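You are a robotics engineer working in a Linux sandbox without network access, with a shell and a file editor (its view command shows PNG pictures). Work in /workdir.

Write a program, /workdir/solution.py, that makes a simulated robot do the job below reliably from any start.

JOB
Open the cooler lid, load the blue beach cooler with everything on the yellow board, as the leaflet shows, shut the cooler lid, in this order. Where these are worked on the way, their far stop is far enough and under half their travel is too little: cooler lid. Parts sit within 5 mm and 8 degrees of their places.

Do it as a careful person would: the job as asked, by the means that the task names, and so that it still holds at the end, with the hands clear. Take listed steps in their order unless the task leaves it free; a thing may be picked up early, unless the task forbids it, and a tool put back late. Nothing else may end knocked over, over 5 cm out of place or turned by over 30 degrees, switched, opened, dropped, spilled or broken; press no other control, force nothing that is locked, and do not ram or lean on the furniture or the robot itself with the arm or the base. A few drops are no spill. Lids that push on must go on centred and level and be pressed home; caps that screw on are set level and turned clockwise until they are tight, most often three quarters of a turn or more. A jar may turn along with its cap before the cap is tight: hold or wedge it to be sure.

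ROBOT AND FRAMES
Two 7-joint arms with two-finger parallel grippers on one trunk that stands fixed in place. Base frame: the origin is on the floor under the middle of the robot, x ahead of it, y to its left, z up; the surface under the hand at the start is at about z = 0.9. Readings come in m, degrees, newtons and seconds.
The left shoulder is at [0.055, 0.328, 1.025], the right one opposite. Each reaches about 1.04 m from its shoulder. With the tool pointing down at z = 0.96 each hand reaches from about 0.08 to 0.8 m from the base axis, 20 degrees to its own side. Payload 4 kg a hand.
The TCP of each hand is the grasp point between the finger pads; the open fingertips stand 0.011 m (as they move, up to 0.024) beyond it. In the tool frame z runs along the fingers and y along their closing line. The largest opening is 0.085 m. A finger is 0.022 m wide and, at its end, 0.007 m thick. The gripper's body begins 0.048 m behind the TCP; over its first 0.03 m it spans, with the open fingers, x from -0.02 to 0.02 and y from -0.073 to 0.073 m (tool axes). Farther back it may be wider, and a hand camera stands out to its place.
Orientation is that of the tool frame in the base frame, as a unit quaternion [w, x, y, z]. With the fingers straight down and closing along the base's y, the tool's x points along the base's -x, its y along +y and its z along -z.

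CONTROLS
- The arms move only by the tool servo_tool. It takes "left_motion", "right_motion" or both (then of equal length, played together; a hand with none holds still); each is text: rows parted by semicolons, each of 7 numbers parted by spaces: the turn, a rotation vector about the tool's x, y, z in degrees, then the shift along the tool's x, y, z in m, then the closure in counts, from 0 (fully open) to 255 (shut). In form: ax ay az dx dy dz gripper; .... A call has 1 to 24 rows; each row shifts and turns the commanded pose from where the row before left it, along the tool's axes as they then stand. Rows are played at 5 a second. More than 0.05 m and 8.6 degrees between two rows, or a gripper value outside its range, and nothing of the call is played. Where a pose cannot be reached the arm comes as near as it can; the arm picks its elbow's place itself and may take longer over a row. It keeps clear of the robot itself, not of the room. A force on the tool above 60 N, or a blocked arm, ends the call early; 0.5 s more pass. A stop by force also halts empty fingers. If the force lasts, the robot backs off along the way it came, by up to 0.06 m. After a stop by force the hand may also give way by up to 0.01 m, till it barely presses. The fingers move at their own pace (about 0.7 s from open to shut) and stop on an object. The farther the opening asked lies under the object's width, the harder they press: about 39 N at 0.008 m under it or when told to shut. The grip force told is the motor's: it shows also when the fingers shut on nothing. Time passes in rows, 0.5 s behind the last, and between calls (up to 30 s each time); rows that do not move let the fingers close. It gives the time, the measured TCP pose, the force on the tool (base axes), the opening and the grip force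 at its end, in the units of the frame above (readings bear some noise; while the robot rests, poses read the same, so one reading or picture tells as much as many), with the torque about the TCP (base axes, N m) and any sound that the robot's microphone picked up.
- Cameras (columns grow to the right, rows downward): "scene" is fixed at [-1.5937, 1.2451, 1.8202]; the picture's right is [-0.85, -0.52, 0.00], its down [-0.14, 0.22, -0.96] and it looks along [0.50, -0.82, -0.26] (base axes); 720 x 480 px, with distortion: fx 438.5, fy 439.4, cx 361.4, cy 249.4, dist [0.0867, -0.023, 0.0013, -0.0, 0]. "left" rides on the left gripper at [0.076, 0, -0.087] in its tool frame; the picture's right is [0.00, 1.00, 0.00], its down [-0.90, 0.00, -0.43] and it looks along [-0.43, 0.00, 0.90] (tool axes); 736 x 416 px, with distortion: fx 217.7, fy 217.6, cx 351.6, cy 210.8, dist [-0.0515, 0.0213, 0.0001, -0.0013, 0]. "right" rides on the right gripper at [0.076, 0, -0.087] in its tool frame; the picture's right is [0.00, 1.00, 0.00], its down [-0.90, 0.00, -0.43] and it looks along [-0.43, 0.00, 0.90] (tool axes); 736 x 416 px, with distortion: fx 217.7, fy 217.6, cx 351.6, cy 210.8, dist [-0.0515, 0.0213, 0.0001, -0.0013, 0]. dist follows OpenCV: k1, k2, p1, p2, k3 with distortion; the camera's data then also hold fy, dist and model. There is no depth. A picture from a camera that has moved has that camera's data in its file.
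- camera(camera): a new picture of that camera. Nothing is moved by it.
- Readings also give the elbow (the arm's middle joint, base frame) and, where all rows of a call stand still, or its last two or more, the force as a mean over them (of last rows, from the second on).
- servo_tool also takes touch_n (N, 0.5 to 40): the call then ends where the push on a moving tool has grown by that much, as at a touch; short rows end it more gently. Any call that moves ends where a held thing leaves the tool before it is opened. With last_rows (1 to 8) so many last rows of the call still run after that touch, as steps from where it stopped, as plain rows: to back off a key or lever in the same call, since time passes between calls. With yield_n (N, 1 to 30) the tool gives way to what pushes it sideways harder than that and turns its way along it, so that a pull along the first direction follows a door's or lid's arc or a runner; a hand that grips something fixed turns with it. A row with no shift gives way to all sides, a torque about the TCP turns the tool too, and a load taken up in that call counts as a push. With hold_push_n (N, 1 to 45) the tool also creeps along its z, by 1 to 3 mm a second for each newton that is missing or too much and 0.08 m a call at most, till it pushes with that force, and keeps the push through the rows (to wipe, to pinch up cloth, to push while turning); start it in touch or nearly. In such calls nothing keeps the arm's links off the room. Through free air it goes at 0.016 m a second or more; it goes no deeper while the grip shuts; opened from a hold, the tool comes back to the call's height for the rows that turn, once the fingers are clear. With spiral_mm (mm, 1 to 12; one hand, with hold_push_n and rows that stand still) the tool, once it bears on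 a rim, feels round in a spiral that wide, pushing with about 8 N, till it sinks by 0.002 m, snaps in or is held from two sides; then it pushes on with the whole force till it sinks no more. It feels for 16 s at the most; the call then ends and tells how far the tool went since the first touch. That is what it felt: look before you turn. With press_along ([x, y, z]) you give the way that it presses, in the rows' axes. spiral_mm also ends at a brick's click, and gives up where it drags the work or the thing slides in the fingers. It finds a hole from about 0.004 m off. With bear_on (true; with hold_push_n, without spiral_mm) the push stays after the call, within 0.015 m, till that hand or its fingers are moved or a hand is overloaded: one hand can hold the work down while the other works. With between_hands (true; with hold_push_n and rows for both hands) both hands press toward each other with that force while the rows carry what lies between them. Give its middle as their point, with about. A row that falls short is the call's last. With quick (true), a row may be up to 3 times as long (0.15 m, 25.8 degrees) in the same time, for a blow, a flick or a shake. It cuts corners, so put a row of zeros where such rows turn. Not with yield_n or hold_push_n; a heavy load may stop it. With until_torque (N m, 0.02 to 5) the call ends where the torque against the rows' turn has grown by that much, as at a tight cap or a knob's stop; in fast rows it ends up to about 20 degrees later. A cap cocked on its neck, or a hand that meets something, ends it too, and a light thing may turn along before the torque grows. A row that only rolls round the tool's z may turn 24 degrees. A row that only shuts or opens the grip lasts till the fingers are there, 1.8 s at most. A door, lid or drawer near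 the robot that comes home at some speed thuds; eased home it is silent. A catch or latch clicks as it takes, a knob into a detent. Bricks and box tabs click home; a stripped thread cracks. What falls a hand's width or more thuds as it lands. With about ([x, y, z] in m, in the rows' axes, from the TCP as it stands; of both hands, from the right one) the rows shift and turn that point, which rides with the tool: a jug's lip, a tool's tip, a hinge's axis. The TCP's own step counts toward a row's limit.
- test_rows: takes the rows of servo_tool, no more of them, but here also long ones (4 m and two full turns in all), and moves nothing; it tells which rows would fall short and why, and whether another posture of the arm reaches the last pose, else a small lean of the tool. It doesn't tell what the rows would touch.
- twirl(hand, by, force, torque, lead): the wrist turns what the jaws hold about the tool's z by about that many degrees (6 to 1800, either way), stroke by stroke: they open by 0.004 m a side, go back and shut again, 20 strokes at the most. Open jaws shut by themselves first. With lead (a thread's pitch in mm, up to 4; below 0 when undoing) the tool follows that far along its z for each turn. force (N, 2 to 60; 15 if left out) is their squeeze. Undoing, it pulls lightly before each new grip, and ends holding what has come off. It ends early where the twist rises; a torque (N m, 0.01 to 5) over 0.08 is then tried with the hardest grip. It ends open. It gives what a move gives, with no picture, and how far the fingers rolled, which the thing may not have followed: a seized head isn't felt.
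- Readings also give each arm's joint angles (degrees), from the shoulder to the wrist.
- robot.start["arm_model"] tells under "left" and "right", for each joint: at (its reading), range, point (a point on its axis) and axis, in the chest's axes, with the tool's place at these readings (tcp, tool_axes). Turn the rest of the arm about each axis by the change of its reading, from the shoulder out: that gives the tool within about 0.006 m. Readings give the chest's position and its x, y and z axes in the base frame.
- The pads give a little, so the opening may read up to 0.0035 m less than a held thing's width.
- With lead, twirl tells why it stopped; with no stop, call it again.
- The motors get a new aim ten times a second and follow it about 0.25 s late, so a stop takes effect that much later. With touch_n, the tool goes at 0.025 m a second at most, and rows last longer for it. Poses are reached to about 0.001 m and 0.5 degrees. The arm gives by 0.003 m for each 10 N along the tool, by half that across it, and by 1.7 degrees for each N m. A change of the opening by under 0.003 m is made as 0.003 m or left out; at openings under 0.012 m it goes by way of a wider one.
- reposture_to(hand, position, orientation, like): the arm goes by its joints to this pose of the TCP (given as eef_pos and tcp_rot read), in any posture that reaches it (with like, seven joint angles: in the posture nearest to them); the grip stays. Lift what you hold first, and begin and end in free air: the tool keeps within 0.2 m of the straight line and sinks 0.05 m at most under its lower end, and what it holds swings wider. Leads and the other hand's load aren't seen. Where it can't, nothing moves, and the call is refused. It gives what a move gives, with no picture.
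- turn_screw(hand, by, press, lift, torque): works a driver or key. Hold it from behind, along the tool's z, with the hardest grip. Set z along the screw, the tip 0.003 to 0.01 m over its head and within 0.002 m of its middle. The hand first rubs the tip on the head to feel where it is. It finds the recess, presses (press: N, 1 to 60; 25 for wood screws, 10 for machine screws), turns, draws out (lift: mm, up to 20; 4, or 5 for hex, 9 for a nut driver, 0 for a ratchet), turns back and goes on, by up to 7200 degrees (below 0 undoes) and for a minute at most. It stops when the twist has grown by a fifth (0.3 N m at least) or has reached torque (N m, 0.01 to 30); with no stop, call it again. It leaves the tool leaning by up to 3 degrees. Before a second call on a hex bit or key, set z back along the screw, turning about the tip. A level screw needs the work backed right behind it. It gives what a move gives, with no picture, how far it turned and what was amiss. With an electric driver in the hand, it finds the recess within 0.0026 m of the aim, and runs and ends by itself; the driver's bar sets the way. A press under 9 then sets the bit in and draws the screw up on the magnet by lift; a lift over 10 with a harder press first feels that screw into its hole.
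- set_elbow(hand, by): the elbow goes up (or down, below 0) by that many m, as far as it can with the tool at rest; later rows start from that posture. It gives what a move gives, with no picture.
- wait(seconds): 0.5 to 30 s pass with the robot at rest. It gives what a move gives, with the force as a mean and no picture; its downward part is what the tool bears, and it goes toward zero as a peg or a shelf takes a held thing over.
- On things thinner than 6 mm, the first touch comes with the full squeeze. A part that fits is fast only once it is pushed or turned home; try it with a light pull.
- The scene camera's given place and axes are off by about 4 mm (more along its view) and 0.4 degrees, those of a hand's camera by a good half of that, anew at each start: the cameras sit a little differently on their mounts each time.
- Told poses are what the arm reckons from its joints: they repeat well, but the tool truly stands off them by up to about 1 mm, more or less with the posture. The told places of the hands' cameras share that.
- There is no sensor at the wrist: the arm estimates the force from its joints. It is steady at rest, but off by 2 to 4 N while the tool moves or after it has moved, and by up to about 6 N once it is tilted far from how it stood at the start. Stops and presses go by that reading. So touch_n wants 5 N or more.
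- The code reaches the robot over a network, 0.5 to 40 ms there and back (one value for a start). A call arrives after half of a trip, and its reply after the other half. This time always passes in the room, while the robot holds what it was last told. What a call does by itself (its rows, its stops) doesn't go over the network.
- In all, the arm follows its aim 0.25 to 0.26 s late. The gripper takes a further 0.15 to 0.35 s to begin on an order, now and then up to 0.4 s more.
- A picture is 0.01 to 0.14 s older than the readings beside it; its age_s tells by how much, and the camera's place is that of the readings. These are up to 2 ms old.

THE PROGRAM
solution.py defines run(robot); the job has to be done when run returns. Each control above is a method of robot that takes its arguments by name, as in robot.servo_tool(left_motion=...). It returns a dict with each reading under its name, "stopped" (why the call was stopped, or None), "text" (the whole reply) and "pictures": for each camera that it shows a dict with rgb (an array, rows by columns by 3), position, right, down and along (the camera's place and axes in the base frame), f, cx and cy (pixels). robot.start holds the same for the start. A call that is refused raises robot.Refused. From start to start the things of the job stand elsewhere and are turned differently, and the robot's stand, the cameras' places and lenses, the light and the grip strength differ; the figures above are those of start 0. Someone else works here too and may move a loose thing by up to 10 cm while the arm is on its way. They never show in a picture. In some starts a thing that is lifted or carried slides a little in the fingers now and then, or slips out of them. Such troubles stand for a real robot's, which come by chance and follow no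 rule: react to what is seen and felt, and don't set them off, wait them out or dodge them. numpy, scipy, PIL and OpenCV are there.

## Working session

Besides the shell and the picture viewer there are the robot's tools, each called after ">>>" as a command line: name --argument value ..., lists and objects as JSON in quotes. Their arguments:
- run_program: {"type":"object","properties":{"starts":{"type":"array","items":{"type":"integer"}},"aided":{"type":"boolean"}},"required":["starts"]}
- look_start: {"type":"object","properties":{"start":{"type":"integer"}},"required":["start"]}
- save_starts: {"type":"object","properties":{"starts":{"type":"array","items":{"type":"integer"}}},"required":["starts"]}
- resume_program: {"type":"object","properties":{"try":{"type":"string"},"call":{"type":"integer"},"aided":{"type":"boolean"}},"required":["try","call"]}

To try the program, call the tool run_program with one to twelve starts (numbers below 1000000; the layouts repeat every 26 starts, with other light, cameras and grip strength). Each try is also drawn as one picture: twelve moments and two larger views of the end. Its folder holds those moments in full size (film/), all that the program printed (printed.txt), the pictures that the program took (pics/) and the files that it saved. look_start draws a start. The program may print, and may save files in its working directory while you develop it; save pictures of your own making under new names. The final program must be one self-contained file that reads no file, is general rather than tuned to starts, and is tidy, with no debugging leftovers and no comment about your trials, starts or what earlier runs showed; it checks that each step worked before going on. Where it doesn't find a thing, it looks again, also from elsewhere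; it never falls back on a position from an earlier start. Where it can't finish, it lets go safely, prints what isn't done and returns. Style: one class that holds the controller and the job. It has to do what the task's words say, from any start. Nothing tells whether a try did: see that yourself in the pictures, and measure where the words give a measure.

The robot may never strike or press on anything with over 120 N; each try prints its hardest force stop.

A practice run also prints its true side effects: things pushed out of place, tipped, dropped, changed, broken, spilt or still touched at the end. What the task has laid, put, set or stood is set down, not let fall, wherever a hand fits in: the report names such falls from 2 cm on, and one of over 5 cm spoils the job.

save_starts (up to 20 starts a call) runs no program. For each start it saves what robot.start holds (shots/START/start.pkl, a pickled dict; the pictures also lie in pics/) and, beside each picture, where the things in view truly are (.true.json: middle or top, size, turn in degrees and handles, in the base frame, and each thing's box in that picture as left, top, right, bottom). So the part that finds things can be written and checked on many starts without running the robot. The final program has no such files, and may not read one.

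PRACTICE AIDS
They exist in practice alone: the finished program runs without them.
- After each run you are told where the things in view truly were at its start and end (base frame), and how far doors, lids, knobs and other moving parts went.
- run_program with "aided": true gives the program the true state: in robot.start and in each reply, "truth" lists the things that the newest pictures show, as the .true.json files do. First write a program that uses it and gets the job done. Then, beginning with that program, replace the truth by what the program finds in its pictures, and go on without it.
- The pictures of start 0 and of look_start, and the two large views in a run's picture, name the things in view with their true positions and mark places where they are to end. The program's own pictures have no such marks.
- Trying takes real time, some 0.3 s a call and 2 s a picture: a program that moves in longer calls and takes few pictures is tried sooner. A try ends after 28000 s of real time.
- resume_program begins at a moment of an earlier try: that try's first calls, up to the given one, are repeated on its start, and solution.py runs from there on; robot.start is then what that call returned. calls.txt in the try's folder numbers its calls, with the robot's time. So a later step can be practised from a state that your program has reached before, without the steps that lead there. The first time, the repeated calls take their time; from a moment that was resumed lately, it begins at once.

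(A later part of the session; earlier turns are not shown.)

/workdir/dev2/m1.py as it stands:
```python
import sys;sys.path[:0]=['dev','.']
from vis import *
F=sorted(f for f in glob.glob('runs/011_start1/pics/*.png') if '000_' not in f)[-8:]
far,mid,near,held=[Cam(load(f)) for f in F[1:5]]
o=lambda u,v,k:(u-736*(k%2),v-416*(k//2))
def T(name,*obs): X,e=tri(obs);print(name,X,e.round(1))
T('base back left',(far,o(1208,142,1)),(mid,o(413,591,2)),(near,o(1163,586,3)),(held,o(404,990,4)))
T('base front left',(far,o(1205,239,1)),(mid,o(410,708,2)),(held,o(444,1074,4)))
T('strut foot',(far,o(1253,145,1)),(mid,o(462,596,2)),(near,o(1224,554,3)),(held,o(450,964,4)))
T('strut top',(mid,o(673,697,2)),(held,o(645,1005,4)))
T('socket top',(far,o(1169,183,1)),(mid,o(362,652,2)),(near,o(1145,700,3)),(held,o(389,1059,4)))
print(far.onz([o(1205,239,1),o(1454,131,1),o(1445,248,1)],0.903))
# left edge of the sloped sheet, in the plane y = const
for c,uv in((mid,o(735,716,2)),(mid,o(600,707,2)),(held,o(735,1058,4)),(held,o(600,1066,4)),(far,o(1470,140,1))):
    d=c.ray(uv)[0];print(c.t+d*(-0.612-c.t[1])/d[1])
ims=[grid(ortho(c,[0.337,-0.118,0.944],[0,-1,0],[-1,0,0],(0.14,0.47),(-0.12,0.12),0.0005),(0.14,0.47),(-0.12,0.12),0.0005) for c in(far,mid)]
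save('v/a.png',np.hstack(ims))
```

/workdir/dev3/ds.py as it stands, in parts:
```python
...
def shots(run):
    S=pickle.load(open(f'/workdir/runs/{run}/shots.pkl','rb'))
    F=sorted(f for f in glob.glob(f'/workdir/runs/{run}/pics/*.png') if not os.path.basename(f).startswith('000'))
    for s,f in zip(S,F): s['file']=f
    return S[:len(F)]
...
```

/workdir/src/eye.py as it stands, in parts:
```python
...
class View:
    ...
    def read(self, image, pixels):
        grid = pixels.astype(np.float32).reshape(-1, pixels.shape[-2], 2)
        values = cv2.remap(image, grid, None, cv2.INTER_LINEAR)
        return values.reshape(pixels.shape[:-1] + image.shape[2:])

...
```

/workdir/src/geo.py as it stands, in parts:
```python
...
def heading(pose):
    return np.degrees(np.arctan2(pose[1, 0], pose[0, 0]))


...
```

```bash
cd /workdir && sed -n 1,140p runs/020_start0/log.txt | cut -c1-210
```

```text
   1.7 unwind park l [0.35 0.35 1.26] e [ 0.3 -0.1  0.9] F [0.4, -1.7, 0.0] w 0.0852 J [-115  -15  -79   65  -17  117 -152] 
  10.3 STEP open the lid
  11.8 unwind approach r [ 0.35 -0.28  1.26] e [ 0.1  0.4 -0.3] F [0.3, -0.6, -1.0] w 0.0852 J [113 -18  72  68  19 116 147] 
  21.9 move travel r [ 0.36 -0.2   1.27] e [ 0.4  0.4 -0.1] F [1.7, -3.4, -0.5] w 0.0852 J [ -7 -28 -27  97   4  65 -23] 
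  21.9   LOOK 0 open the lid search_cooler<lid_angle
  24.3 move travel r [ 0.41  -0.252  1.205] e [-0.1 -0.3 -0.2] F [0.4, -4.0, 0.2] w 0.0852 J [ -1 -32 -19 126  22  28 -37] 
  24.3   LOOK 1 open the lid lid_angle<lid_angle
  24.3      lid 0
  25.8 move take_lid r [ 0.443 -0.255  1.116] e [-0.6  0.6 -0.3] F [2.0, -1.5, -0.6] w 0.0852 J [ -4 -20 -20 130  24  20 -37] 
  25.8   LOOK 2 open the lid take_lid<open_lid
  26.6 move take_lid r [ 0.464 -0.257  1.103] e [ 0.8 -0.1  0.3] F [2.8, -2.5, 0.0] w 0.0852 J [ -9 -16 -24 130  27  16 -40] 
  28.3 feel take_lid r [ 0.488 -0.257  1.084] e [-1.  -0.2  0.1] F [-0.5, -3.7, 0.3] w 0.0852 J [-22 -11 -35 130  35  10 -47] 
  29.4 grip take_lid r [ 0.487 -0.257  1.084] e [0.1 1.1 0.1] F [-0.4, -2.5, -1.1] w 0.08 J [-21 -11 -34 130  34  10 -47] 
  37.6 open_lid insist r [ 0.786 -0.257  1.281] e [ 1.  -1.7 -0.3] F [2.8, -1.8, 0.6] w 0.08 J [ -8  25 -31  60  35  44 -27] 
  39.3 grip leave_lid r [ 0.787 -0.259  1.281] e [-0.1 -0.2 -0.5] F [2.0, -2.2, -1.0] w 0.0852 J [ -8  25 -31  60  35  44 -27] 
  40.6 move leave_lid r [ 0.737 -0.258  1.313] e [-0.3  0.5  0.1] F [0.8, -2.6, -0.9] w 0.0852 J [-11  18 -33  64  31  46 -25] 
  43.4 move travel r [ 0.411 -0.257  1.206] e [0.1 0.8 1.3] F [1.6, -4.5, -1.0] w 0.0852 J [ -9 -34 -19 126   2  25 -15] 
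  43.4   LOOK 3 open the lid lid_angle<lid_angle
  43.4      lid 108
  43.4 STEP secure the thermometer
  45.7 move travel r [ 0.289 -0.186  1.223] e [ 0.2  0.6 -0.5] F [1.4, -1.2, 0.5] w 0.0852 J [-10 -22 -31  91  -3  87 -23] 
  45.7   LOOK 4 secure the thermometer survey<secure_thermometer
  49.2 move travel r [ 0.298 -0.511  1.181] e [ 0.3 -0.7  0.2] F [1.0, -1.1, -0.7] w 0.0852 J [ -6 -13  32  93  -2  86  37] 
  49.2   LOOK 5 secure the thermometer locate_pin<locate_pin
  49.2      locate thermometer [0.258, -0.612, 0.928] -63.0 90 err [ 0.9 -1.8 -0.9] 0
  52.4 move travel r [ 0.18  -0.681  1.092] e [-0.5  0.6 -0.2] F [-0.3, -2.5, -0.3] w 0.0852 J [-51  26  55  80 -31 108 101] 
  52.4   LOOK 6 secure the thermometer see_pin<see_pin
  52.4      pin thermometer [0.258, -0.612, 0.928] -63.0 90 err [ 0.5 -0.3 -0.4] 0
  57.2 move swing r [ 0.203 -0.598  1.102] e [ 0.1 -0.6  0.1] F [0.9, -1.7, -0.7] w 0.0156 J [  6  32 129 108 -42 100 -28] 
  58.3 move lay_out r [ 0.229 -0.603  1.027] e [0.3 1.2 0.1] F [0.5, -1.6, -0.1] w 0.0156 J [  3  35 120 118 -48  91 -24] 
  58.3   LOOK 7 secure the thermometer see_pin<see_pin
  58.3      pin thermometer [0.258, -0.612, 0.928] -63.0 90 err [-0.1 -0.8 -0.4] 0
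  59.8 move swing r [ 0.263 -0.594  0.998] e [-0.5 -0.5 -0.6] F [0.2, -0.3, 0.5] w 0.0156 J [ 14  52 125 120 -51  88 -33] 
  60.5 move lay_out r [ 0.265 -0.597  0.978] e [ 0.4 -0.1  0. ] F [0.1, -1.4, -0.3] w 0.0156 J [ 13  53 122 122 -53  86 -32] 
  62.2 feel take r [ 0.267 -0.603  0.949] e [-0.6 -0.2 -0.2] F [0.3, -0.4, -0.7] w 0.0156 J [ 11  55 118 125 -57  83 -30] 
  63.5 grip take r [ 0.267 -0.603  0.949] e [ 0.3 -0.3  0.7] F [0.6, -1.2, 0.5] w 0.006 J [ 11  55 118 125 -57  83 -30] 
  64.8 move take r [ 0.263 -0.596  0.988] e [-0.1  0.1 -0.5] F [0.5, -0.8, -0.4] w 0.006 J [ 13  52 123 121 -52  87 -32] 
  71.8 move lay_out r [ 0.232 -0.486  0.983] e [0.2 0.5 1.1] F [-0.7, -1.9, -0.4] w 0.006 J [ 67  16 128 126 -14  65  68] 
  74.5 feel lay_out r [ 0.232 -0.486  0.953] e [0.2 0.2 0.1] F [-0.2, -1.4, 0.2] w 0.006 J [ 64  12 121 130 -12  57  65] 
  75.8 grip release r [ 0.232 -0.486  0.953] e [0.  0.  0.1] F [-0.3, -1.5, 0.6] w 0.03 J [ 64  12 121 130 -12  57  65] 
  76.7 move lay_out r [ 0.232 -0.486  0.993] e [ 0.2  0.1 -0.6] F [0.7, -0.7, -0.8] w 0.03 J [ 68  17 130 125 -14  67  69] 
  77.8 move lay_out r [ 0.232 -0.486  1.093] e [-0.8 -0.6 -0. ] F [0.7, -0.4, -0.2] w 0.03 J [ 69  21 139 108 -14  88  72] 
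  77.8 STEP insert
  85.8 unwind approach r [ 0.35 -0.28  1.26] e [-1.2 -0.5  0.7] F [0.5, -2.0, -1.0] w 0.0852 J [ 88  16 111  68 -17 118  16] 
  93.6 move travel r [ 0.273 -0.255  1.132] e [ 0.1 -0.4 -1. ] F [1.4, -1.6, -1.4] w 0.0852 J [ -3 -28 -13 113  -6  75  -9] 
  93.6   LOOK 8 insert see_standing<see_standing
  93.6      standing insert [0.35, -0.246, 0.973] 170.0 0 err [ 1.9 -0.1  0.7] 0
  96.7 move swing r [ 0.351 -0.254  1.091] e [ 0.6 -0.7  1.3] F [-0.3, -2.4, -1.4] w 0.0852 J [ 17  -6  23 107 -21  77  91] 
  96.7   LOOK 9 insert see_standing<see_standing
  96.7      standing insert [0.35, -0.246, 0.973] 170.0 0 err [1.2 0.2 0.1] 0
  98.2 move pick r [ 0.35  -0.253  1.066] e [-0.2  0.4 -0.6] F [-0.2, -2.4, -0.6] w 0.04 J [ 17  -5  23 112 -21  72  92] 
 100.1 feel take r [ 0.35  -0.253  1.031] e [-0.  -0.   0.4] F [0.8, -1.9, -1.1] w 0.04 J [ 16  -3  24 117 -23  67  97] 
 101.4 grip take r [ 0.35  -0.253  1.031] e [ 0.  -0.1  0. ] F [0.8, -2.3, -1.0] w 0.01 J [ 16  -3  24 117 -23  66  97] 
 104.1 move take r [ 0.317 -0.253  1.088] e [ 0.5 -0.2  0. ] F [0.0, -1.0, -7.3] w 0.01 J [ 16 -11  21 112 -19  76  89] 
 107.8 move load_insert r [ 0.601 -0.258  1.212] e [ 0.1  0.9 -0.2] F [1.1, -1.3, -5.4] w 0.01 J [20 17 16 60 -3 81 -5] 
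 107.8   LOOK 10 insert aim<aim
 107.8      held insert [0.607, -0.256, 1.153] 90.0 0 err [ 1.3 -1.2  0.7] 0
 107.8      slide [-0.3 -0.5  0.2 -0.3 -0.2  0.1]
 108.8 move lower r [ 0.591 -0.247  1.192] e [-0.7  0.5  0.4] F [1.9, -1.7, -6.5] w 0.01 J [22 15 16 66 -2 77 -6] 
 110.7 feel lower r [ 0.591 -0.247  1.164] e [-0.1 -1.1 17.6] F [1.6, -2.2, -4.9] w 0.01 J [21 15 15 68 -3 75 -6] stopped in row 7 (right hand): the force on the tool changed by as much as was asked; the comman
 111.9 feel lower r [ 0.591 -0.247  1.164] e [-0.3 -1.2 17.2] F [0.4, -2.0, -4.2] w 0.01 J [21 15 15 68 -3 76 -6] stopped in row 3 (right hand): the force on the tool changed by as much as was asked; the comman
 112.6 move lower r [ 0.591 -0.247  1.192] e [-0.2  0.9 -0.5] F [1.1, -2.6, -5.8] w 0.01 J [22 15 15 67 -1 76 -6] 
 113.3 move lower r [ 0.594 -0.247  1.192] e [ 0.4 -0.5 -0. ] F [0.2, -2.6, -6.4] w 0.01 J [21 16 15 66 -2 77 -6] 
 116.0 feel lower r [ 0.594 -0.247  1.164] e [0.2 0.6 4.9] F [1.2, -2.3, -3.4] w 0.01 J [21 15 15 71 -2 72 -6] stopped in row 10 (right hand): the force on the tool changed by as much as was asked; the commande
 117.3 feel lower r [ 0.594 -0.247  1.164] e [0.  0.7 4.9] F [1.4, -1.8, -3.3] w 0.01 J [21 15 15 71 -2 72 -6] stopped in row 2 (right hand): the force on the tool changed by as much as was asked; the commanded
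 118.4 feel lower r [ 0.594 -0.247  1.035] e [  0.    0.8 133.9] F [1.2, -2.3, -4.4] w 0.01 J [21 15 15 71 -2 72 -6] stopped in row 3 (right hand): the force on the tool changed by as much as was asked; the com
 119.5 feel lower r [ 0.594 -0.247  1.035] e [-1.000e-01  9.000e-01  1.339e+02] F [1.0, -2.7, -4.2] w 0.01 J [21 15 15 71 -2 72 -6] stopped in row 3 (right hand): the force on the tool changed by as much as was
 119.5      lowered 133.9 in 12
 119.5 TROUBLE the insert sticks ['load_insert']
 120.2 grip back_off r [ 0.594 -0.246  1.169] e [-0.1  0.   0. ] F [0.9, -2.6, -4.7] w 0.01 J [21 15 15 71 -2 72 -6] 
 124.8 move travel r [ 0.317 -0.253  1.088] e [-0.6 -0.7  0.9] F [-0.2, -2.2, -6.1] w 0.01 J [  6 -10  13 112 -20  78  91] 
 127.3 move back_off r [ 0.35  -0.253  1.043] e [-0.1  0.1 -0.1] F [-0.1, -1.8, -5.8] w 0.01 J [  6  -3  14 115 -23  69  96] 
 128.4 feel back_off r [ 0.35  -0.253  1.031] e [0.6 0.  1.1] F [2.7, -2.4, -3.0] w 0.01 J [  6  -3  14 117 -24  66  98] 
 129.5 grip back_off r [ 0.35  -0.253  1.032] e [-0.1  0.1 -0.8] F [0.5, -1.9, -0.2] w 0.0404 J [  6  -3  14 117 -24  66  98] 
 131.4 back_off back_off r [ 0.35  -0.253  1.14 ] e [-0.8 -0.1  0.6] F [0.1, -2.4, -0.9] w 0.0404 J [  6  -7  13 100 -21  85  88] 
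 132.9 grip back_off r [ 0.35  -0.253  1.141] e [ 0.3  0.2 -0.2] F [0.5, -2.6, -0.9] w 0.0852 J [  6  -7  13 100 -21  85  88] 
 136.2 move travel r [ 0.533 -0.248  1.175] e [-0.3  1.5 -0.9] F [1.0, -3.0, -1.0] w 0.0852 J [ 14   5   2  83   5  68 -12] 
 136.2   LOOK 11 insert is_loaded<<lambda>
 138.7 move travel r [ 0.292 -0.191  1.223] e [ 0.1 -0.8  0.3] F [2.5, -1.6, -0.9] w 0.0852 J [ 24 -18 -14  91   9  88 -37] 
 138.7   LOOK 12 insert survey<locate
 144.6 move travel r [ 0.275 -0.255  1.131] e [-0.2  0.  -0.2] F [0.7, -1.8, -0.7] w 0.0852 J [ 24 -27  -2 113   5  75 -27] 
 144.6   LOOK 13 insert see_standing<see_standing
 144.6      standing insert [0.351, -0.246, 0.973] 170.0 0 err [ 2.3 -0.6  0.2] 0
 147.8 move swing r [ 0.352 -0.254  1.091] e [0.5 0.7 1.1] F [0.3, -2.9, -0.1] w 0.0852 J [ 58 -11  56 108 -13  74  81] 
 147.8   LOOK 14 insert see_standing<see_standing
 147.8      standing insert [0.351, -0.246, 0.973] 170.0 0 err [1.3 0.2 0. ] 0
 149.2 move pick r [ 0.351 -0.253  1.066] e [-0.3 -0.1 -0.5] F [0.2, -1.8, -0.9] w 0.0404 J [ 58 -10  57 112 -14  70  84] 
 151.1 feel take r [ 0.351 -0.253  1.031] e [-0.1  0.2 -0.1] F [-0.3, -2.3, 0.2] w 0.0404 J [ 58  -7  61 117 -17  64  91] 
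 152.4 grip take r [ 0.351 -0.253  1.031] e [ 0.4 -0.1 -0.1] F [0.3, -2.3, 1.3] w 0.01 J [ 58  -7  61 117 -17  64  91] 
 155.1 move take r [ 0.319 -0.253  1.088] e [-0.9 -0.9  0.5] F [-0.2, -2.0, -6.5] w 0.01 J [ 54 -18  47 112  -8  73  75] 
 158.8 move load_insert r [ 0.604 -0.258  1.21 ] e [ 0.4  1.3 -0.8] F [1.5, -1.2, -5.3] w 0.01 J [ 40  22  53  60 -20  84   6] 
 158.8   LOOK 15 insert aim<aim
 158.8      held insert [0.609, -0.256, 1.149] 90.0 1 err [ 1.5 -0.6  0.4] -1
 158.8      slide [-0.8 -0.4 -2.4 -0.2  0.1 -0.1]
 159.7 move lower r [ 0.605 -0.26   1.194] e [-1.3  0.1  0.5] F [0.2, -1.8, -5.5] w 0.01 J [ 41  21  53  64 -20  80   6] 
 162.2 feel lower r [ 0.605 -0.26   1.166] e [ 1.2 -0.1 -0.2] F [-0.4, -1.6, -5.6] w 0.01 J [ 42  20  52  70 -19  75   7] 
 168.4 feel lower r [ 0.605 -0.26   1.037] e [-0.2 -0.4  2.2] F [-0.3, -2.1, -0.2] w 0.01 J [ 44  23  51  91 -23  53  12] 
 168.4      lowered 2.2 in 10
 170.4 grip release r [ 0.604 -0.26   1.039] e [0.2 0.  0.2] F [1.1, -2.6, -0.7] w 0.0404 J [ 44  23  51  91 -23  53  12] 
 171.5 move load_insert r [ 0.605 -0.26   1.1  ] e [ 0.3  0.9 -2.8] F [1.0, -1.6, -1.7] w 0.0404 J [ 44  21  52  82 -20  62   8] 
 173.0 move travel r [ 0.546 -0.26   1.175] e [-0.1 -0.8  0.1] F [1.1, -1.8, -1.0] w 0.0848 J [55  8 53 82 -5 68 -2] 
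 173.0   LOOK 16 insert is_loaded<<lambda>
 173.0 STEP left stone
 175.8 move travel r [ 0.263 -0.042  1.131] e [-1.2 -0.3  1.7] F [2.0, -2.1, -1.0] w 0.0848 J [ 84  -9  13 103  18  69 -76] 
 175.8   LOOK 17 left stone see_standing<see_standing
 175.8      standing left stone [0.34, -0.01, 0.965] -90.0 0 err [ 1.6 -0.1  2.9] 0
 179.7 move swing r [ 0.342 -0.021  1.084] e [1.1 0.9 0. ] F [0.4, -2.6, -0.6] w 0.0848 J [ 75   3  48 104 -31  64  75] 
 179.7   LOOK 18 left stone see_standing<see_standing
 179.7      standing left stone [0.34, -0.01, 0.965] -90.0 0 err [1.  0.8 2.9] 0
 181.0 move pick r [ 0.341 -0.02   1.059] e [-0.1 -0.5 -0.1] F [-0.6, -3.3, -1.1] w 0.0548 J [ 78   5  53 108 -34  61  79] 
 182.9 feel take r [ 0.341 -0.02   1.024] e [-0.5  0.5 -0.4] F [0.2, -2.0, -0.7] w 0.0548 J [ 76   8  52 113 -39  56  86] 
 184.7 grip take r [ 0.341 -0.02   1.024] e [ 0.4 -0.2  0. ] F [2.2, -2.1, -0.6] w 0.032 J [ 76   8  52 113 -39  57  86] 
 186.2 move take r [ 0.341 -0.02   1.069] e [-0.7  0.6  0.5] F [-0.6, -1.9, -4.9] w 0.032 J [ 77   4  51 106 -32  62  77] 
 189.9 move load_stone r [ 0.61  -0.181  1.209] e [0.9 0.2 0.5] F [-1.3, -1.0, -5.2] w 0.032 J [ 12  39  44  30 -61 117  87] 
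 189.9   LOOK 19 left stone aim<aim
 189.9      held left stone [0.611, -0.17, 1.15] -90.0 1 err [ 0.7 -1.3 -0.4] 0
 189.9      slide [-0.2 -0.7 -3.1 -0.   0.1  0. ]
 191.7 move load_stone r [ 0.611 -0.16   1.121] e [-0.9 -0.7 -0.7] F [-0.8, -3.0, -3.0] w 0.032 J [ 22  38  47  53 -55 103  98] 
 192.6 move lower r [ 0.611 -0.156  1.098] e [ 0.2  0.6 -0.2] F [-0.4, -3.3, -4.6] w 0.032 J [ 24  38  46  57 -54 100 100] 
 194.6 feel lower r [ 0.611 -0.156  1.071] e [ 0.6  0.9 13.2] F [-1.5, -2.4, -3.2] w 0.032 J [ 24  38  46  59 -54  98 102] stopped in row 8 (right hand): the force on the tool changed by as much as was asked; t
 195.8 feel lower r [ 0.611 -0.156  1.071] e [ 0.4 -0.2 13.1] F [-1.8, -2.7, -2.8] w 0.032 J [ 24  38  46  59 -54  98 102] stopped in row 3 (right hand): the force on the tool changed by as much as was asked; t
 196.5 move lower r [ 0.611 -0.156  1.098] e [ 0.6 -0.1 -0.7] F [-0.4, -1.9, -4.5] w 0.032 J [ 23  38  45  57 -54 100 100] 
 197.3 move lower r [ 0.614 -0.156  1.098] e [-0.5  0.9 -0.1] F [-0.6, -2.6, -5.6] w 0.032 J [ 23  38  45  57 -54  99 100] 
 199.3 feel lower r [ 0.614 -0.156  1.071] e [-0.  -0.1 13.3] F [-0.5, -2.2, -3.8] w 0.032 J [ 23  38  45  59 -53  98 102] stopped in row 7 (right hand): the force on the tool changed by as much as was asked; t
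 200.4 feel lower r [ 0.614 -0.156  1.071] e [-0.2  0.4 13.2] F [-0.4, -2.9, -3.9] w 0.032 J [ 23  38  44  59 -53  98 102] stopped in row 3 (right hand): the force on the tool changed by as much as was asked; t
 201.1 move lower r [ 0.614 -0.156  1.098] e [-0.2 -0.4 -0.7] F [-1.0, -2.2, -4.7] w 0.032 J [ 22  38  44  57 -53  99 100] 
 201.8 move lower r [ 0.609 -0.156  1.098] e [0.4 1.3 0.9] F [-0.3, -2.2, -4.9] w 0.032 J [ 23  37  44  58 -53  99 100] 
 204.0 feel lower r [ 0.609 -0.156  1.071] e [-0.2  0.3 13. ] F [0.0, -2.2, -3.6] w 0.032 J [ 23  37  44  60 -52  97 102] stopped in row 8 (right hand): the force on the tool changed by as much as was asked; th
 205.1 feel lower r [ 0.609 -0.156  1.071] e [-0.4 -0.2 12.8] F [0.2, -2.1, -3.8] w 0.032 J [ 23  37  43  61 -52  97 102] stopped in row 3 (right hand): the force on the tool changed by as much as was asked; th
 205.8 move lower r [ 0.609 -0.156  1.098] e [ 0.2  0.1 -0.8] F [0.0, -2.5, -4.5] w 0.032 J [ 22  38  43  57 -52  99 100] 
 206.5 move lower r [ 0.611 -0.154  1.098] e [ 0.7 -0.3  1.4] F [0.0, -2.5, -4.9] w 0.032 J [ 22  38  43  57 -52  99  99] 
 208.7 feel lower r [ 0.611 -0.154  1.071] e [-0.1  0.5 13.2] F [-1.0, -1.7, -3.9] w 0.032 J [ 23  38  42  60 -52  96 101] stopped in row 8 (right hand): the force on the tool changed by as much as was asked; t
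 209.8 feel lower r [ 0.611 -0.154  1.071] e [-0.1  0.4 13.2] F [-0.9, -1.9, -3.8] w 0.032 J [ 23  38  42  60 -52  96 101] stopped in row 3 (right hand): the force on the tool changed by as much as was asked; t
 210.5 move lower r [ 0.611 -0.154  1.098] e [ 0.3 -0.3 -0.6] F [-0.5, -2.2, -6.1] w 0.032 J [ 22  37  42  57 -51  98 100] 
 211.2 move lower r [ 0.611 -0.159  1.098] e [-0.3 -0.2  0.9] F [-0.5, -1.6, -5.4] w 0.032 J [ 22  37  42  58 -52  98 100] 
 213.7 feel lower r [ 0.611 -0.159  1.071] e [-0.6  0.8 -0.8] F [0.3, -1.5, -4.3] w 0.032 J [ 22  38  41  62 -51  95 102] 
 215.2 feel lower r [ 0.611 -0.159  1.049] e [-0.   0.3  0.4] F [-0.2, -2.5, -3.2] w 0.032 J [ 23  38  41  65 -51  92 104] 
 215.2      lowered 0.5 in 24
 216.3 grip release r [ 0.611 -0.159  1.05 ] e [ 0.   0.3 -0.7] F [0.0, -2.5, -0.8] w 0.0504 J [ 23  38  41  65 -51  92 105] 
 218.4 move load_stone r [ 0.551 -0.216  1.149] e [-0.3 -1.1  0.1] F [-0.4, -2.7, -1.3] w 0.0504 J [ 20  28  44  64 -46 103 104] 
```

```bash
cd /workdir && cat dev3/m1.py; cat dev3/ev.py; grep -n "LOOK" runs/020_start0/log.txt | head -48
```

```text
exec(open('/workdir/dev3/ev.py').read())
S=shots(sys.argv[1]); I=[int(a) for a in sys.argv[2].split(',')]
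montage([S[i]['file'] for i in I],'v/a.png',cols=int(sys.argv[3]) if len(sys.argv)>3 else 2,labels=[f"{i} {S[i]['name']} {S[i]['tag']}" for i in I],scale=float(sys.argv[4]) if len(sys.argv)>4 else 1)
import sys,time; sys.path[:0]=['/workdir/dev3','/workdir']
from ds import *
from tools_m import montage
exec(open('/workdir/src/geo.py').read()+open('/workdir/src/eye.py').read()+open('/workdir/src/shapes.py').read()+open('/workdir/src/find.py').read())
np.set_printoptions(precision=4,suppress=True,linewidth=170)
PINS={n:dict(stem=0.044) for n in ("thermometer","marker")}
_a=open('/workdir/dev3/aid.py').read(); exec(_a[:_a.index('class Aided')])
FP,FM=pickle.load(open('/workdir/dev3/fing.pkl','rb'))
SC=np.repeat([1e-3,np.pi/180],3)
BIAS=np.eye(4)
if os.path.exists('/workdir/dev3/bias.npy'): BIAS=nudge(np.load('/workdir/dev3/bias.npy'))
_M=pickle.load(open('/workdir/dev3/mounts.pkl','rb')) if os.path.exists('/workdir/dev3/mounts.pkl') else {}
def mount(run,h):
    if (run,h) not in _M:
        st=run.split('start')[1]; f=f'/workdir/shots/{st}/start.pkl'
        _M[run,h]=camera_mount(pickle.load(open(f,'rb'))['pictures'][h])[0]; pickle.dump(_M,open('/workdir/dev3/mounts.pkl','wb'))
    return _M[run,h]
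RUNS=sorted({r for r,h in FM if h=='right' and not r.startswith('013')})
def sel(name,tags,runs=None):
    for run in runs or RUNS:
        for s in shots(run):
            if name in s['name'] and any(s['tag']==t or (t.endswith('*') and s['tag'].startswith(t[:-1])) for t in tags):
                s['run']=run; yield s
def view(s): return View(pic(s),mount(s['run'],s['hand']),s['width'])
def overlay(v,items,size=None,k=4,gamma=1.0,others=(),centre=None):
    P=np.concatenate([v.project(v.outline(sh,T,2.5,others)[0]) for sh,T in items])
    if centre is None: centre=(P.min(0)+P.max(0))/2 if len(P) else (352,208)
    if size is None: size=np.ptp(P,axis=0)+30
    o=np.round(np.array(centre)-np.array(size)/2).astype(int); w,h=map(int,size)
    M=np.array([[k,0,-o[0]*k+(k-1)/2],[0,k,-o[1]*k+(k-1)/2]],float)
    im=cv2.warpAffine(np.clip(255*(np.maximum(v.rgb,0)/255)**gamma,0,255).astype(np.uint8)[:,:,::-1].copy(),M,(w*k,h*k),flags=cv2.INTER_CUBIC)
    for p in P:
        x,y=np.round(M@[*p,1]).astype(int)
        if 0<=y<h*k-1 and 0<=x<w*k-1: im[y:y+2,x:x+2]=(255,0,255)
    return im
5:  21.9   LOOK 0 open the lid search_cooler<lid_angle
7:  24.3   LOOK 1 open the lid lid_angle<lid_angle
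10:  25.8   LOOK 2 open the lid take_lid<open_lid
18:  43.4   LOOK 3 open the lid lid_angle<lid_angle
22:  45.7   LOOK 4 secure the thermometer survey<secure_thermometer
24:  49.2   LOOK 5 secure the thermometer locate_pin<locate_pin
27:  52.4   LOOK 6 secure the thermometer see_pin<see_pin
31:  58.3   LOOK 7 secure the thermometer see_pin<see_pin
46:  93.6   LOOK 8 insert see_standing<see_standing
49:  96.7   LOOK 9 insert see_standing<see_standing
56: 107.8   LOOK 10 insert aim<aim
78: 136.2   LOOK 11 insert is_loaded<<lambda>
80: 138.7   LOOK 12 insert survey<locate
82: 144.6   LOOK 13 insert see_standing<see_standing
85: 147.8   LOOK 14 insert see_standing<see_standing
92: 158.8   LOOK 15 insert aim<aim
102: 173.0   LOOK 16 insert is_loaded<<lambda>
105: 175.8   LOOK 17 left stone see_standing<see_standing
108: 179.7   LOOK 18 left stone see_standing<see_standing
115: 189.9   LOOK 19 left stone aim<aim
142: 223.1   LOOK 20 left stone is_loaded<<lambda>
146: 235.8   LOOK 21 right stone see_standing<see_standing
149: 239.6   LOOK 22 right stone see_standing<see_standing
156: 249.7   LOOK 23 right stone aim<aim
167: 265.2   LOOK 24 right stone is_loaded<<lambda>
170: 268.3   LOOK 25 yellow pack see_standing<see_standing
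173: 269.3   LOOK 26 yellow pack see_standing<see_standing
180: 280.4   LOOK 27 yellow pack aim<aim
192: 293.3   LOOK 28 yellow pack is_loaded<<lambda>
195: 297.0   LOOK 29 blue pack see_standing<see_standing
198: 298.3   LOOK 30 blue pack see_standing<see_standing
205: 309.5   LOOK 31 blue pack aim<aim
217: 320.9   LOOK 32 blue pack is_loaded<<lambda>
220: 324.4   LOOK 33 green pack see_standing<see_standing
223: 326.0   LOOK 34 green pack see_standing<see_standing
230: 337.4   LOOK 35 green pack aim<aim
242: 348.9   LOOK 36 green pack is_loaded<<lambda>
246: 360.5   LOOK 37 red pack see_standing<see_standing
249: 361.5   LOOK 38 red pack see_standing<see_standing
256: 372.6   LOOK 39 red pack aim<aim
268: 384.9   LOOK 40 red pack is_loaded<<lambda>
271: 387.9   LOOK 41 thermometer locate_pin<locate_pin
274: 390.8   LOOK 42 thermometer see_pin<see_pin
280: 397.1   LOOK 43 thermometer is_loaded<<lambda>
282: 401.1   LOOK 44 thermometer locate_pin<locate_pin
285: 404.6   LOOK 45 thermometer see_pin<see_pin
291: 413.2   LOOK 46 thermometer is_loaded<<lambda>
293: 416.2   LOOK 47 thermometer locate_pin<locate_pin
```

```bash
cd /workdir && python3 dev3/m1.py 020_start0 10,15,19,16,41,42 2; grep -n "LOOK 41" -A5 runs/020_start0/log.txt | cut -c1-200; python3 - <<'E'
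exec(open('/workdir/dev3/ev.py').read())
S=shots('020_start0')
for i,s in enumerate(S[:46]):
    t=[(t['centre'],t.get('yaw'),t.get('tilt')) for t in s['truth'] if 'thermo' in t['name']]
    c=s['cooler']
    print(i,s['name'],s['tag'],round(s['time']),t, None if c is None else (c[:3,3].round(4),round(heading(c),1)), (s['nest'][:3,3]*1000).round(1), round(heading(s['nest']),1))
E
```

```text
271: 387.9   LOOK 41 thermometer locate_pin<locate_pin
272- 387.9      locate thermometer [0.235, -0.485, 0.917] 84.0 58 err [289.  101.6   7.9] 53
273- 390.8 move travel r [ 0.445 -0.443  1.084] e [1.1 0.2 0.6] F [0.4, -2.7, -0.1] w 0.0852 J [  0  10  43  96 -32  80  46] 
274- 390.8   LOOK 42 thermometer see_pin<see_pin
275- 390.8      pin thermometer [0.235, -0.485, 0.917] 84.0 58 err [282.4 112.2  -1.4] 32
276- 390.8 TROUBLE the thermometer lies where the fingers cannot get at it ['load_pin', 'lay_out', 'pinch']
0 open the lid search_cooler<lid_angle 22 [([0.258, -0.612, 0.928], -63.0, 90)] None [  0.   0. 918.] 0.0
1 open the lid lid_angle<lid_angle 24 [([0.258, -0.612, 0.928], -63.0, 90)] (array([ 0.6102, -0.2565,  0.    ]), np.float64(-1.3)) [  0.   0. 918.] 0.0
2 open the lid take_lid<open_lid 26 [([0.258, -0.612, 0.928], -63.0, 90)] (array([ 0.6063, -0.2555,  0.0016]), np.float64(-0.2)) [  0.   0. 918.] 0.0
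3 open the lid lid_angle<lid_angle 43 [([0.258, -0.612, 0.928], -63.0, 90)] (array([ 0.6114, -0.2571,  0.0005]), np.float64(0.1)) [  0.   0. 918.] 0.0
4 secure the thermometer survey<secure_thermometer 46 [([0.258, -0.612, 0.928], -63.0, 90)] (array([ 0.6088, -0.2581,  0.0028]), np.float64(-0.3)) [  0.   0. 918.] 0.0
5 secure the thermometer locate_pin<locate_pin 49 [([0.258, -0.612, 0.928], -63.0, 90)] (array([ 0.6088, -0.2581,  0.0028]), np.float64(-0.3)) [  0.   0. 918.] 0.0
6 secure the thermometer see_pin<see_pin 52 [([0.258, -0.612, 0.928], -63.0, 90)] (array([ 0.6088, -0.2581,  0.0028]), np.float64(-0.3)) [  0.   0. 918.] 0.0
7 secure the thermometer see_pin<see_pin 58 [([0.258, -0.612, 0.928], -63.0, 90)] (array([ 0.6088, -0.2581,  0.0028]), np.float64(-0.3)) [  0.   0. 918.] 0.0
8 insert see_standing<see_standing 94 [([0.235, -0.485, 0.917], 84.0, 58)] (array([ 0.6088, -0.2581,  0.0028]), np.float64(-0.3)) [  0.   0. 918.] 0.0
9 insert see_standing<see_standing 97 [([0.235, -0.485, 0.917], 84.0, 58)] (array([ 0.6088, -0.2581,  0.0028]), np.float64(-0.3)) [  0.   0. 918.] 0.0
10 insert aim<aim 108 [([0.235, -0.485, 0.917], 84.0, 58)] (array([ 0.6088, -0.2581,  0.0028]), np.float64(-0.3)) [  0.   0. 918.] 0.0
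11 insert is_loaded<<lambda> 136 [([0.235, -0.485, 0.917], 84.0, 58)] (array([ 0.5983, -0.2465, -0.0001]), np.float64(1.4)) [  0.   0. 918.] 0.0
12 insert survey<locate 139 [([0.235, -0.485, 0.917], 84.0, 58)] (array([ 0.611 , -0.2578,  0.0017]), np.float64(0.1)) [  0.   0. 918.] 0.0
13 insert see_standing<see_standing 145 [([0.235, -0.485, 0.917], 84.0, 58)] (array([ 0.611 , -0.2578,  0.0017]), np.float64(0.1)) [  0.   0. 918.] 0.0
14 insert see_standing<see_standing 148 [([0.235, -0.485, 0.917], 84.0, 58)] (array([ 0.611 , -0.2578,  0.0017]), np.float64(0.1)) [  0.   0. 918.] 0.0
15 insert aim<aim 159 [([0.235, -0.485, 0.917], 84.0, 58)] (array([ 0.611 , -0.2578,  0.0017]), np.float64(0.1)) [  0.   0. 918.] 0.0
16 insert is_loaded<<lambda> 173 [([0.235, -0.485, 0.917], 84.0, 58)] (array([ 0.6113, -0.2598,  0.0002]), np.float64(0.4)) [  0.   0. 918.] 0.0
17 left stone see_standing<see_standing 176 [([0.235, -0.485, 0.917], 84.0, 58)] (array([ 0.6112, -0.2583,  0.0013]), np.float64(-0.0)) [  1.   -2.1 918. ] 0.4
18 left stone see_standing<see_standing 180 [([0.235, -0.485, 0.917], 84.0, 58)] (array([ 0.6112, -0.2583,  0.0013]), np.float64(-0.0)) [  1.   -2.1 918. ] 0.4
19 left stone aim<aim 190 [([0.235, -0.485, 0.917], 84.0, 58)] (array([ 0.6112, -0.2583,  0.0013]), np.float64(-0.0)) [  1.   -2.1 918. ] 0.4
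20 left stone is_loaded<<lambda> 223 [([0.235, -0.485, 0.917], 84.0, 58)] (array([ 0.6101, -0.2539,  0.0005]), np.float64(-0.3)) [  1.   -2.1 918. ] 0.4
21 right stone see_standing<see_standing 236 [([0.235, -0.485, 0.917], 84.0, 58)] (array([ 0.6116, -0.2579,  0.0007]), np.float64(0.1)) [  1.1  -1.9 918.2] 0.1
22 right stone see_standing<see_standing 240 [([0.235, -0.485, 0.917], 84.0, 58)] (array([ 0.6116, -0.2579,  0.0007]), np.float64(0.1)) [  1.1  -1.9 918.2] 0.1
23 right stone aim<aim 250 [([0.235, -0.485, 0.917], 84.0, 58)] (array([ 0.6116, -0.2579,  0.0007]), np.float64(0.1)) [  1.1  -1.9 918.2] 0.1
24 right stone is_loaded<<lambda> 265 [([0.235, -0.485, 0.917], 84.0, 58)] (array([ 0.6092, -0.2605, -0.0007]), np.float64(0.4)) [  1.1  -1.9 918.2] 0.1
25 yellow pack see_standing<see_standing 268 [([0.235, -0.485, 0.917], 84.0, 58)] (array([ 0.6112, -0.258 ,  0.0011]), np.float64(0.0)) [  1.5  -1.8 918. ] 0.2
26 yellow pack see_standing<see_standing 269 [([0.235, -0.485, 0.917], 84.0, 58)] (array([ 0.6112, -0.258 ,  0.0011]), np.float64(0.0)) [  1.5  -1.8 918. ] 0.2
27 yellow pack aim<aim 280 [([0.235, -0.485, 0.917], 84.0, 58)] (array([ 0.6112, -0.258 ,  0.0011]), np.float64(0.0)) [  1.5  -1.8 918. ] 0.2
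28 yellow pack is_loaded<<lambda> 293 [([0.235, -0.485, 0.917], 84.0, 58)] (array([ 0.612 , -0.2579,  0.0016]), np.float64(-0.1)) [  1.5  -1.8 918. ] 0.2
29 blue pack see_standing<see_standing 297 [([0.235, -0.485, 0.917], 84.0, 58)] (array([ 0.6117, -0.2579,  0.0007]), np.float64(0.0)) [  1.3  -1.8 917.9] 0.2
30 blue pack see_standing<see_standing 298 [([0.235, -0.485, 0.917], 84.0, 58)] (array([ 0.6117, -0.2579,  0.0007]), np.float64(0.0)) [  1.3  -1.8 917.9] 0.2
31 blue pack aim<aim 310 [([0.235, -0.485, 0.917], 84.0, 58)] (array([ 0.6117, -0.2579,  0.0007]), np.float64(0.0)) [  1.3  -1.8 917.9] 0.2
32 blue pack is_loaded<<lambda> 321 [([0.235, -0.485, 0.917], 84.0, 58)] (array([ 0.6126, -0.2568,  0.0019]), np.float64(-0.0)) [  1.3  -1.8 917.9] 0.2
33 green pack see_standing<see_standing 324 [([0.235, -0.485, 0.917], 84.0, 58)] (array([ 0.6113, -0.2576,  0.0013]), np.float64(0.1)) [  1.2  -0.9 918.2] 0.2
34 green pack see_standing<see_standing 326 [([0.235, -0.485, 0.917], 84.0, 58)] (array([ 0.6113, -0.2576,  0.0013]), np.float64(0.1)) [  1.2  -0.9 918.2] 0.2
35 green pack aim<aim 337 [([0.235, -0.485, 0.917], 84.0, 58)] (array([ 0.6113, -0.2576,  0.0013]), np.float64(0.1)) [  1.2  -0.9 918.2] 0.2
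36 green pack is_loaded<<lambda> 349 [([0.235, -0.485, 0.917], 84.0, 58)] (array([ 0.6122, -0.2579,  0.0006]), np.float64(-0.0)) [  1.2  -0.9 918.2] 0.2
37 red pack see_standing<see_standing 360 [([0.235, -0.485, 0.917], 84.0, 58)] (array([ 0.6115, -0.2577,  0.0011]), np.float64(0.1)) [  1.3  -0.8 918.1] 0.0
38 red pack see_standing<see_standing 362 [([0.235, -0.485, 0.917], 84.0, 58)] (array([ 0.6115, -0.2577,  0.0011]), np.float64(0.1)) [  1.3  -0.8 918.1] 0.0
39 red pack aim<aim 373 [([0.235, -0.485, 0.917], 84.0, 58)] (array([ 0.6115, -0.2577,  0.0011]), np.float64(0.1)) [  1.3  -0.8 918.1] 0.0
40 red pack is_loaded<<lambda> 385 [([0.235, -0.485, 0.917], 84.0, 58)] (array([ 0.6119, -0.2583,  0.001 ]), np.float64(0.0)) [  1.3  -0.8 918.1] 0.0
41 thermometer locate_pin<locate_pin 388 [([0.235, -0.485, 0.917], 84.0, 58)] (array([ 0.6114, -0.2578,  0.0014]), np.float64(0.0)) [  1.2  -0.9 918.1] 0.0
42 thermometer see_pin<see_pin 391 [([0.235, -0.485, 0.917], 84.0, 58)] (array([ 0.6114, -0.2578,  0.0014]), np.float64(0.0)) [  1.2  -0.9 918.1] 0.0
43 thermometer is_loaded<<lambda> 397 [([0.235, -0.485, 0.917], 84.0, 58)] (array([ 0.6114, -0.2578,  0.0014]), np.float64(0.0)) [  1.2  -0.9 918.1] 0.0
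44 thermometer locate_pin<locate_pin 401 [([0.235, -0.485, 0.917], 84.0, 58)] (array([ 0.6115, -0.2581,  0.0012]), np.float64(0.1)) [  1.2  -0.8 918.1] -0.1
45 thermometer see_pin<see_pin 405 [([0.235, -0.485, 0.917], 84.0, 58)] (array([ 0.6115, -0.2581,  0.0012]), np.float64(0.1)) [  1.2  -0.8 918.1] -0.1
```

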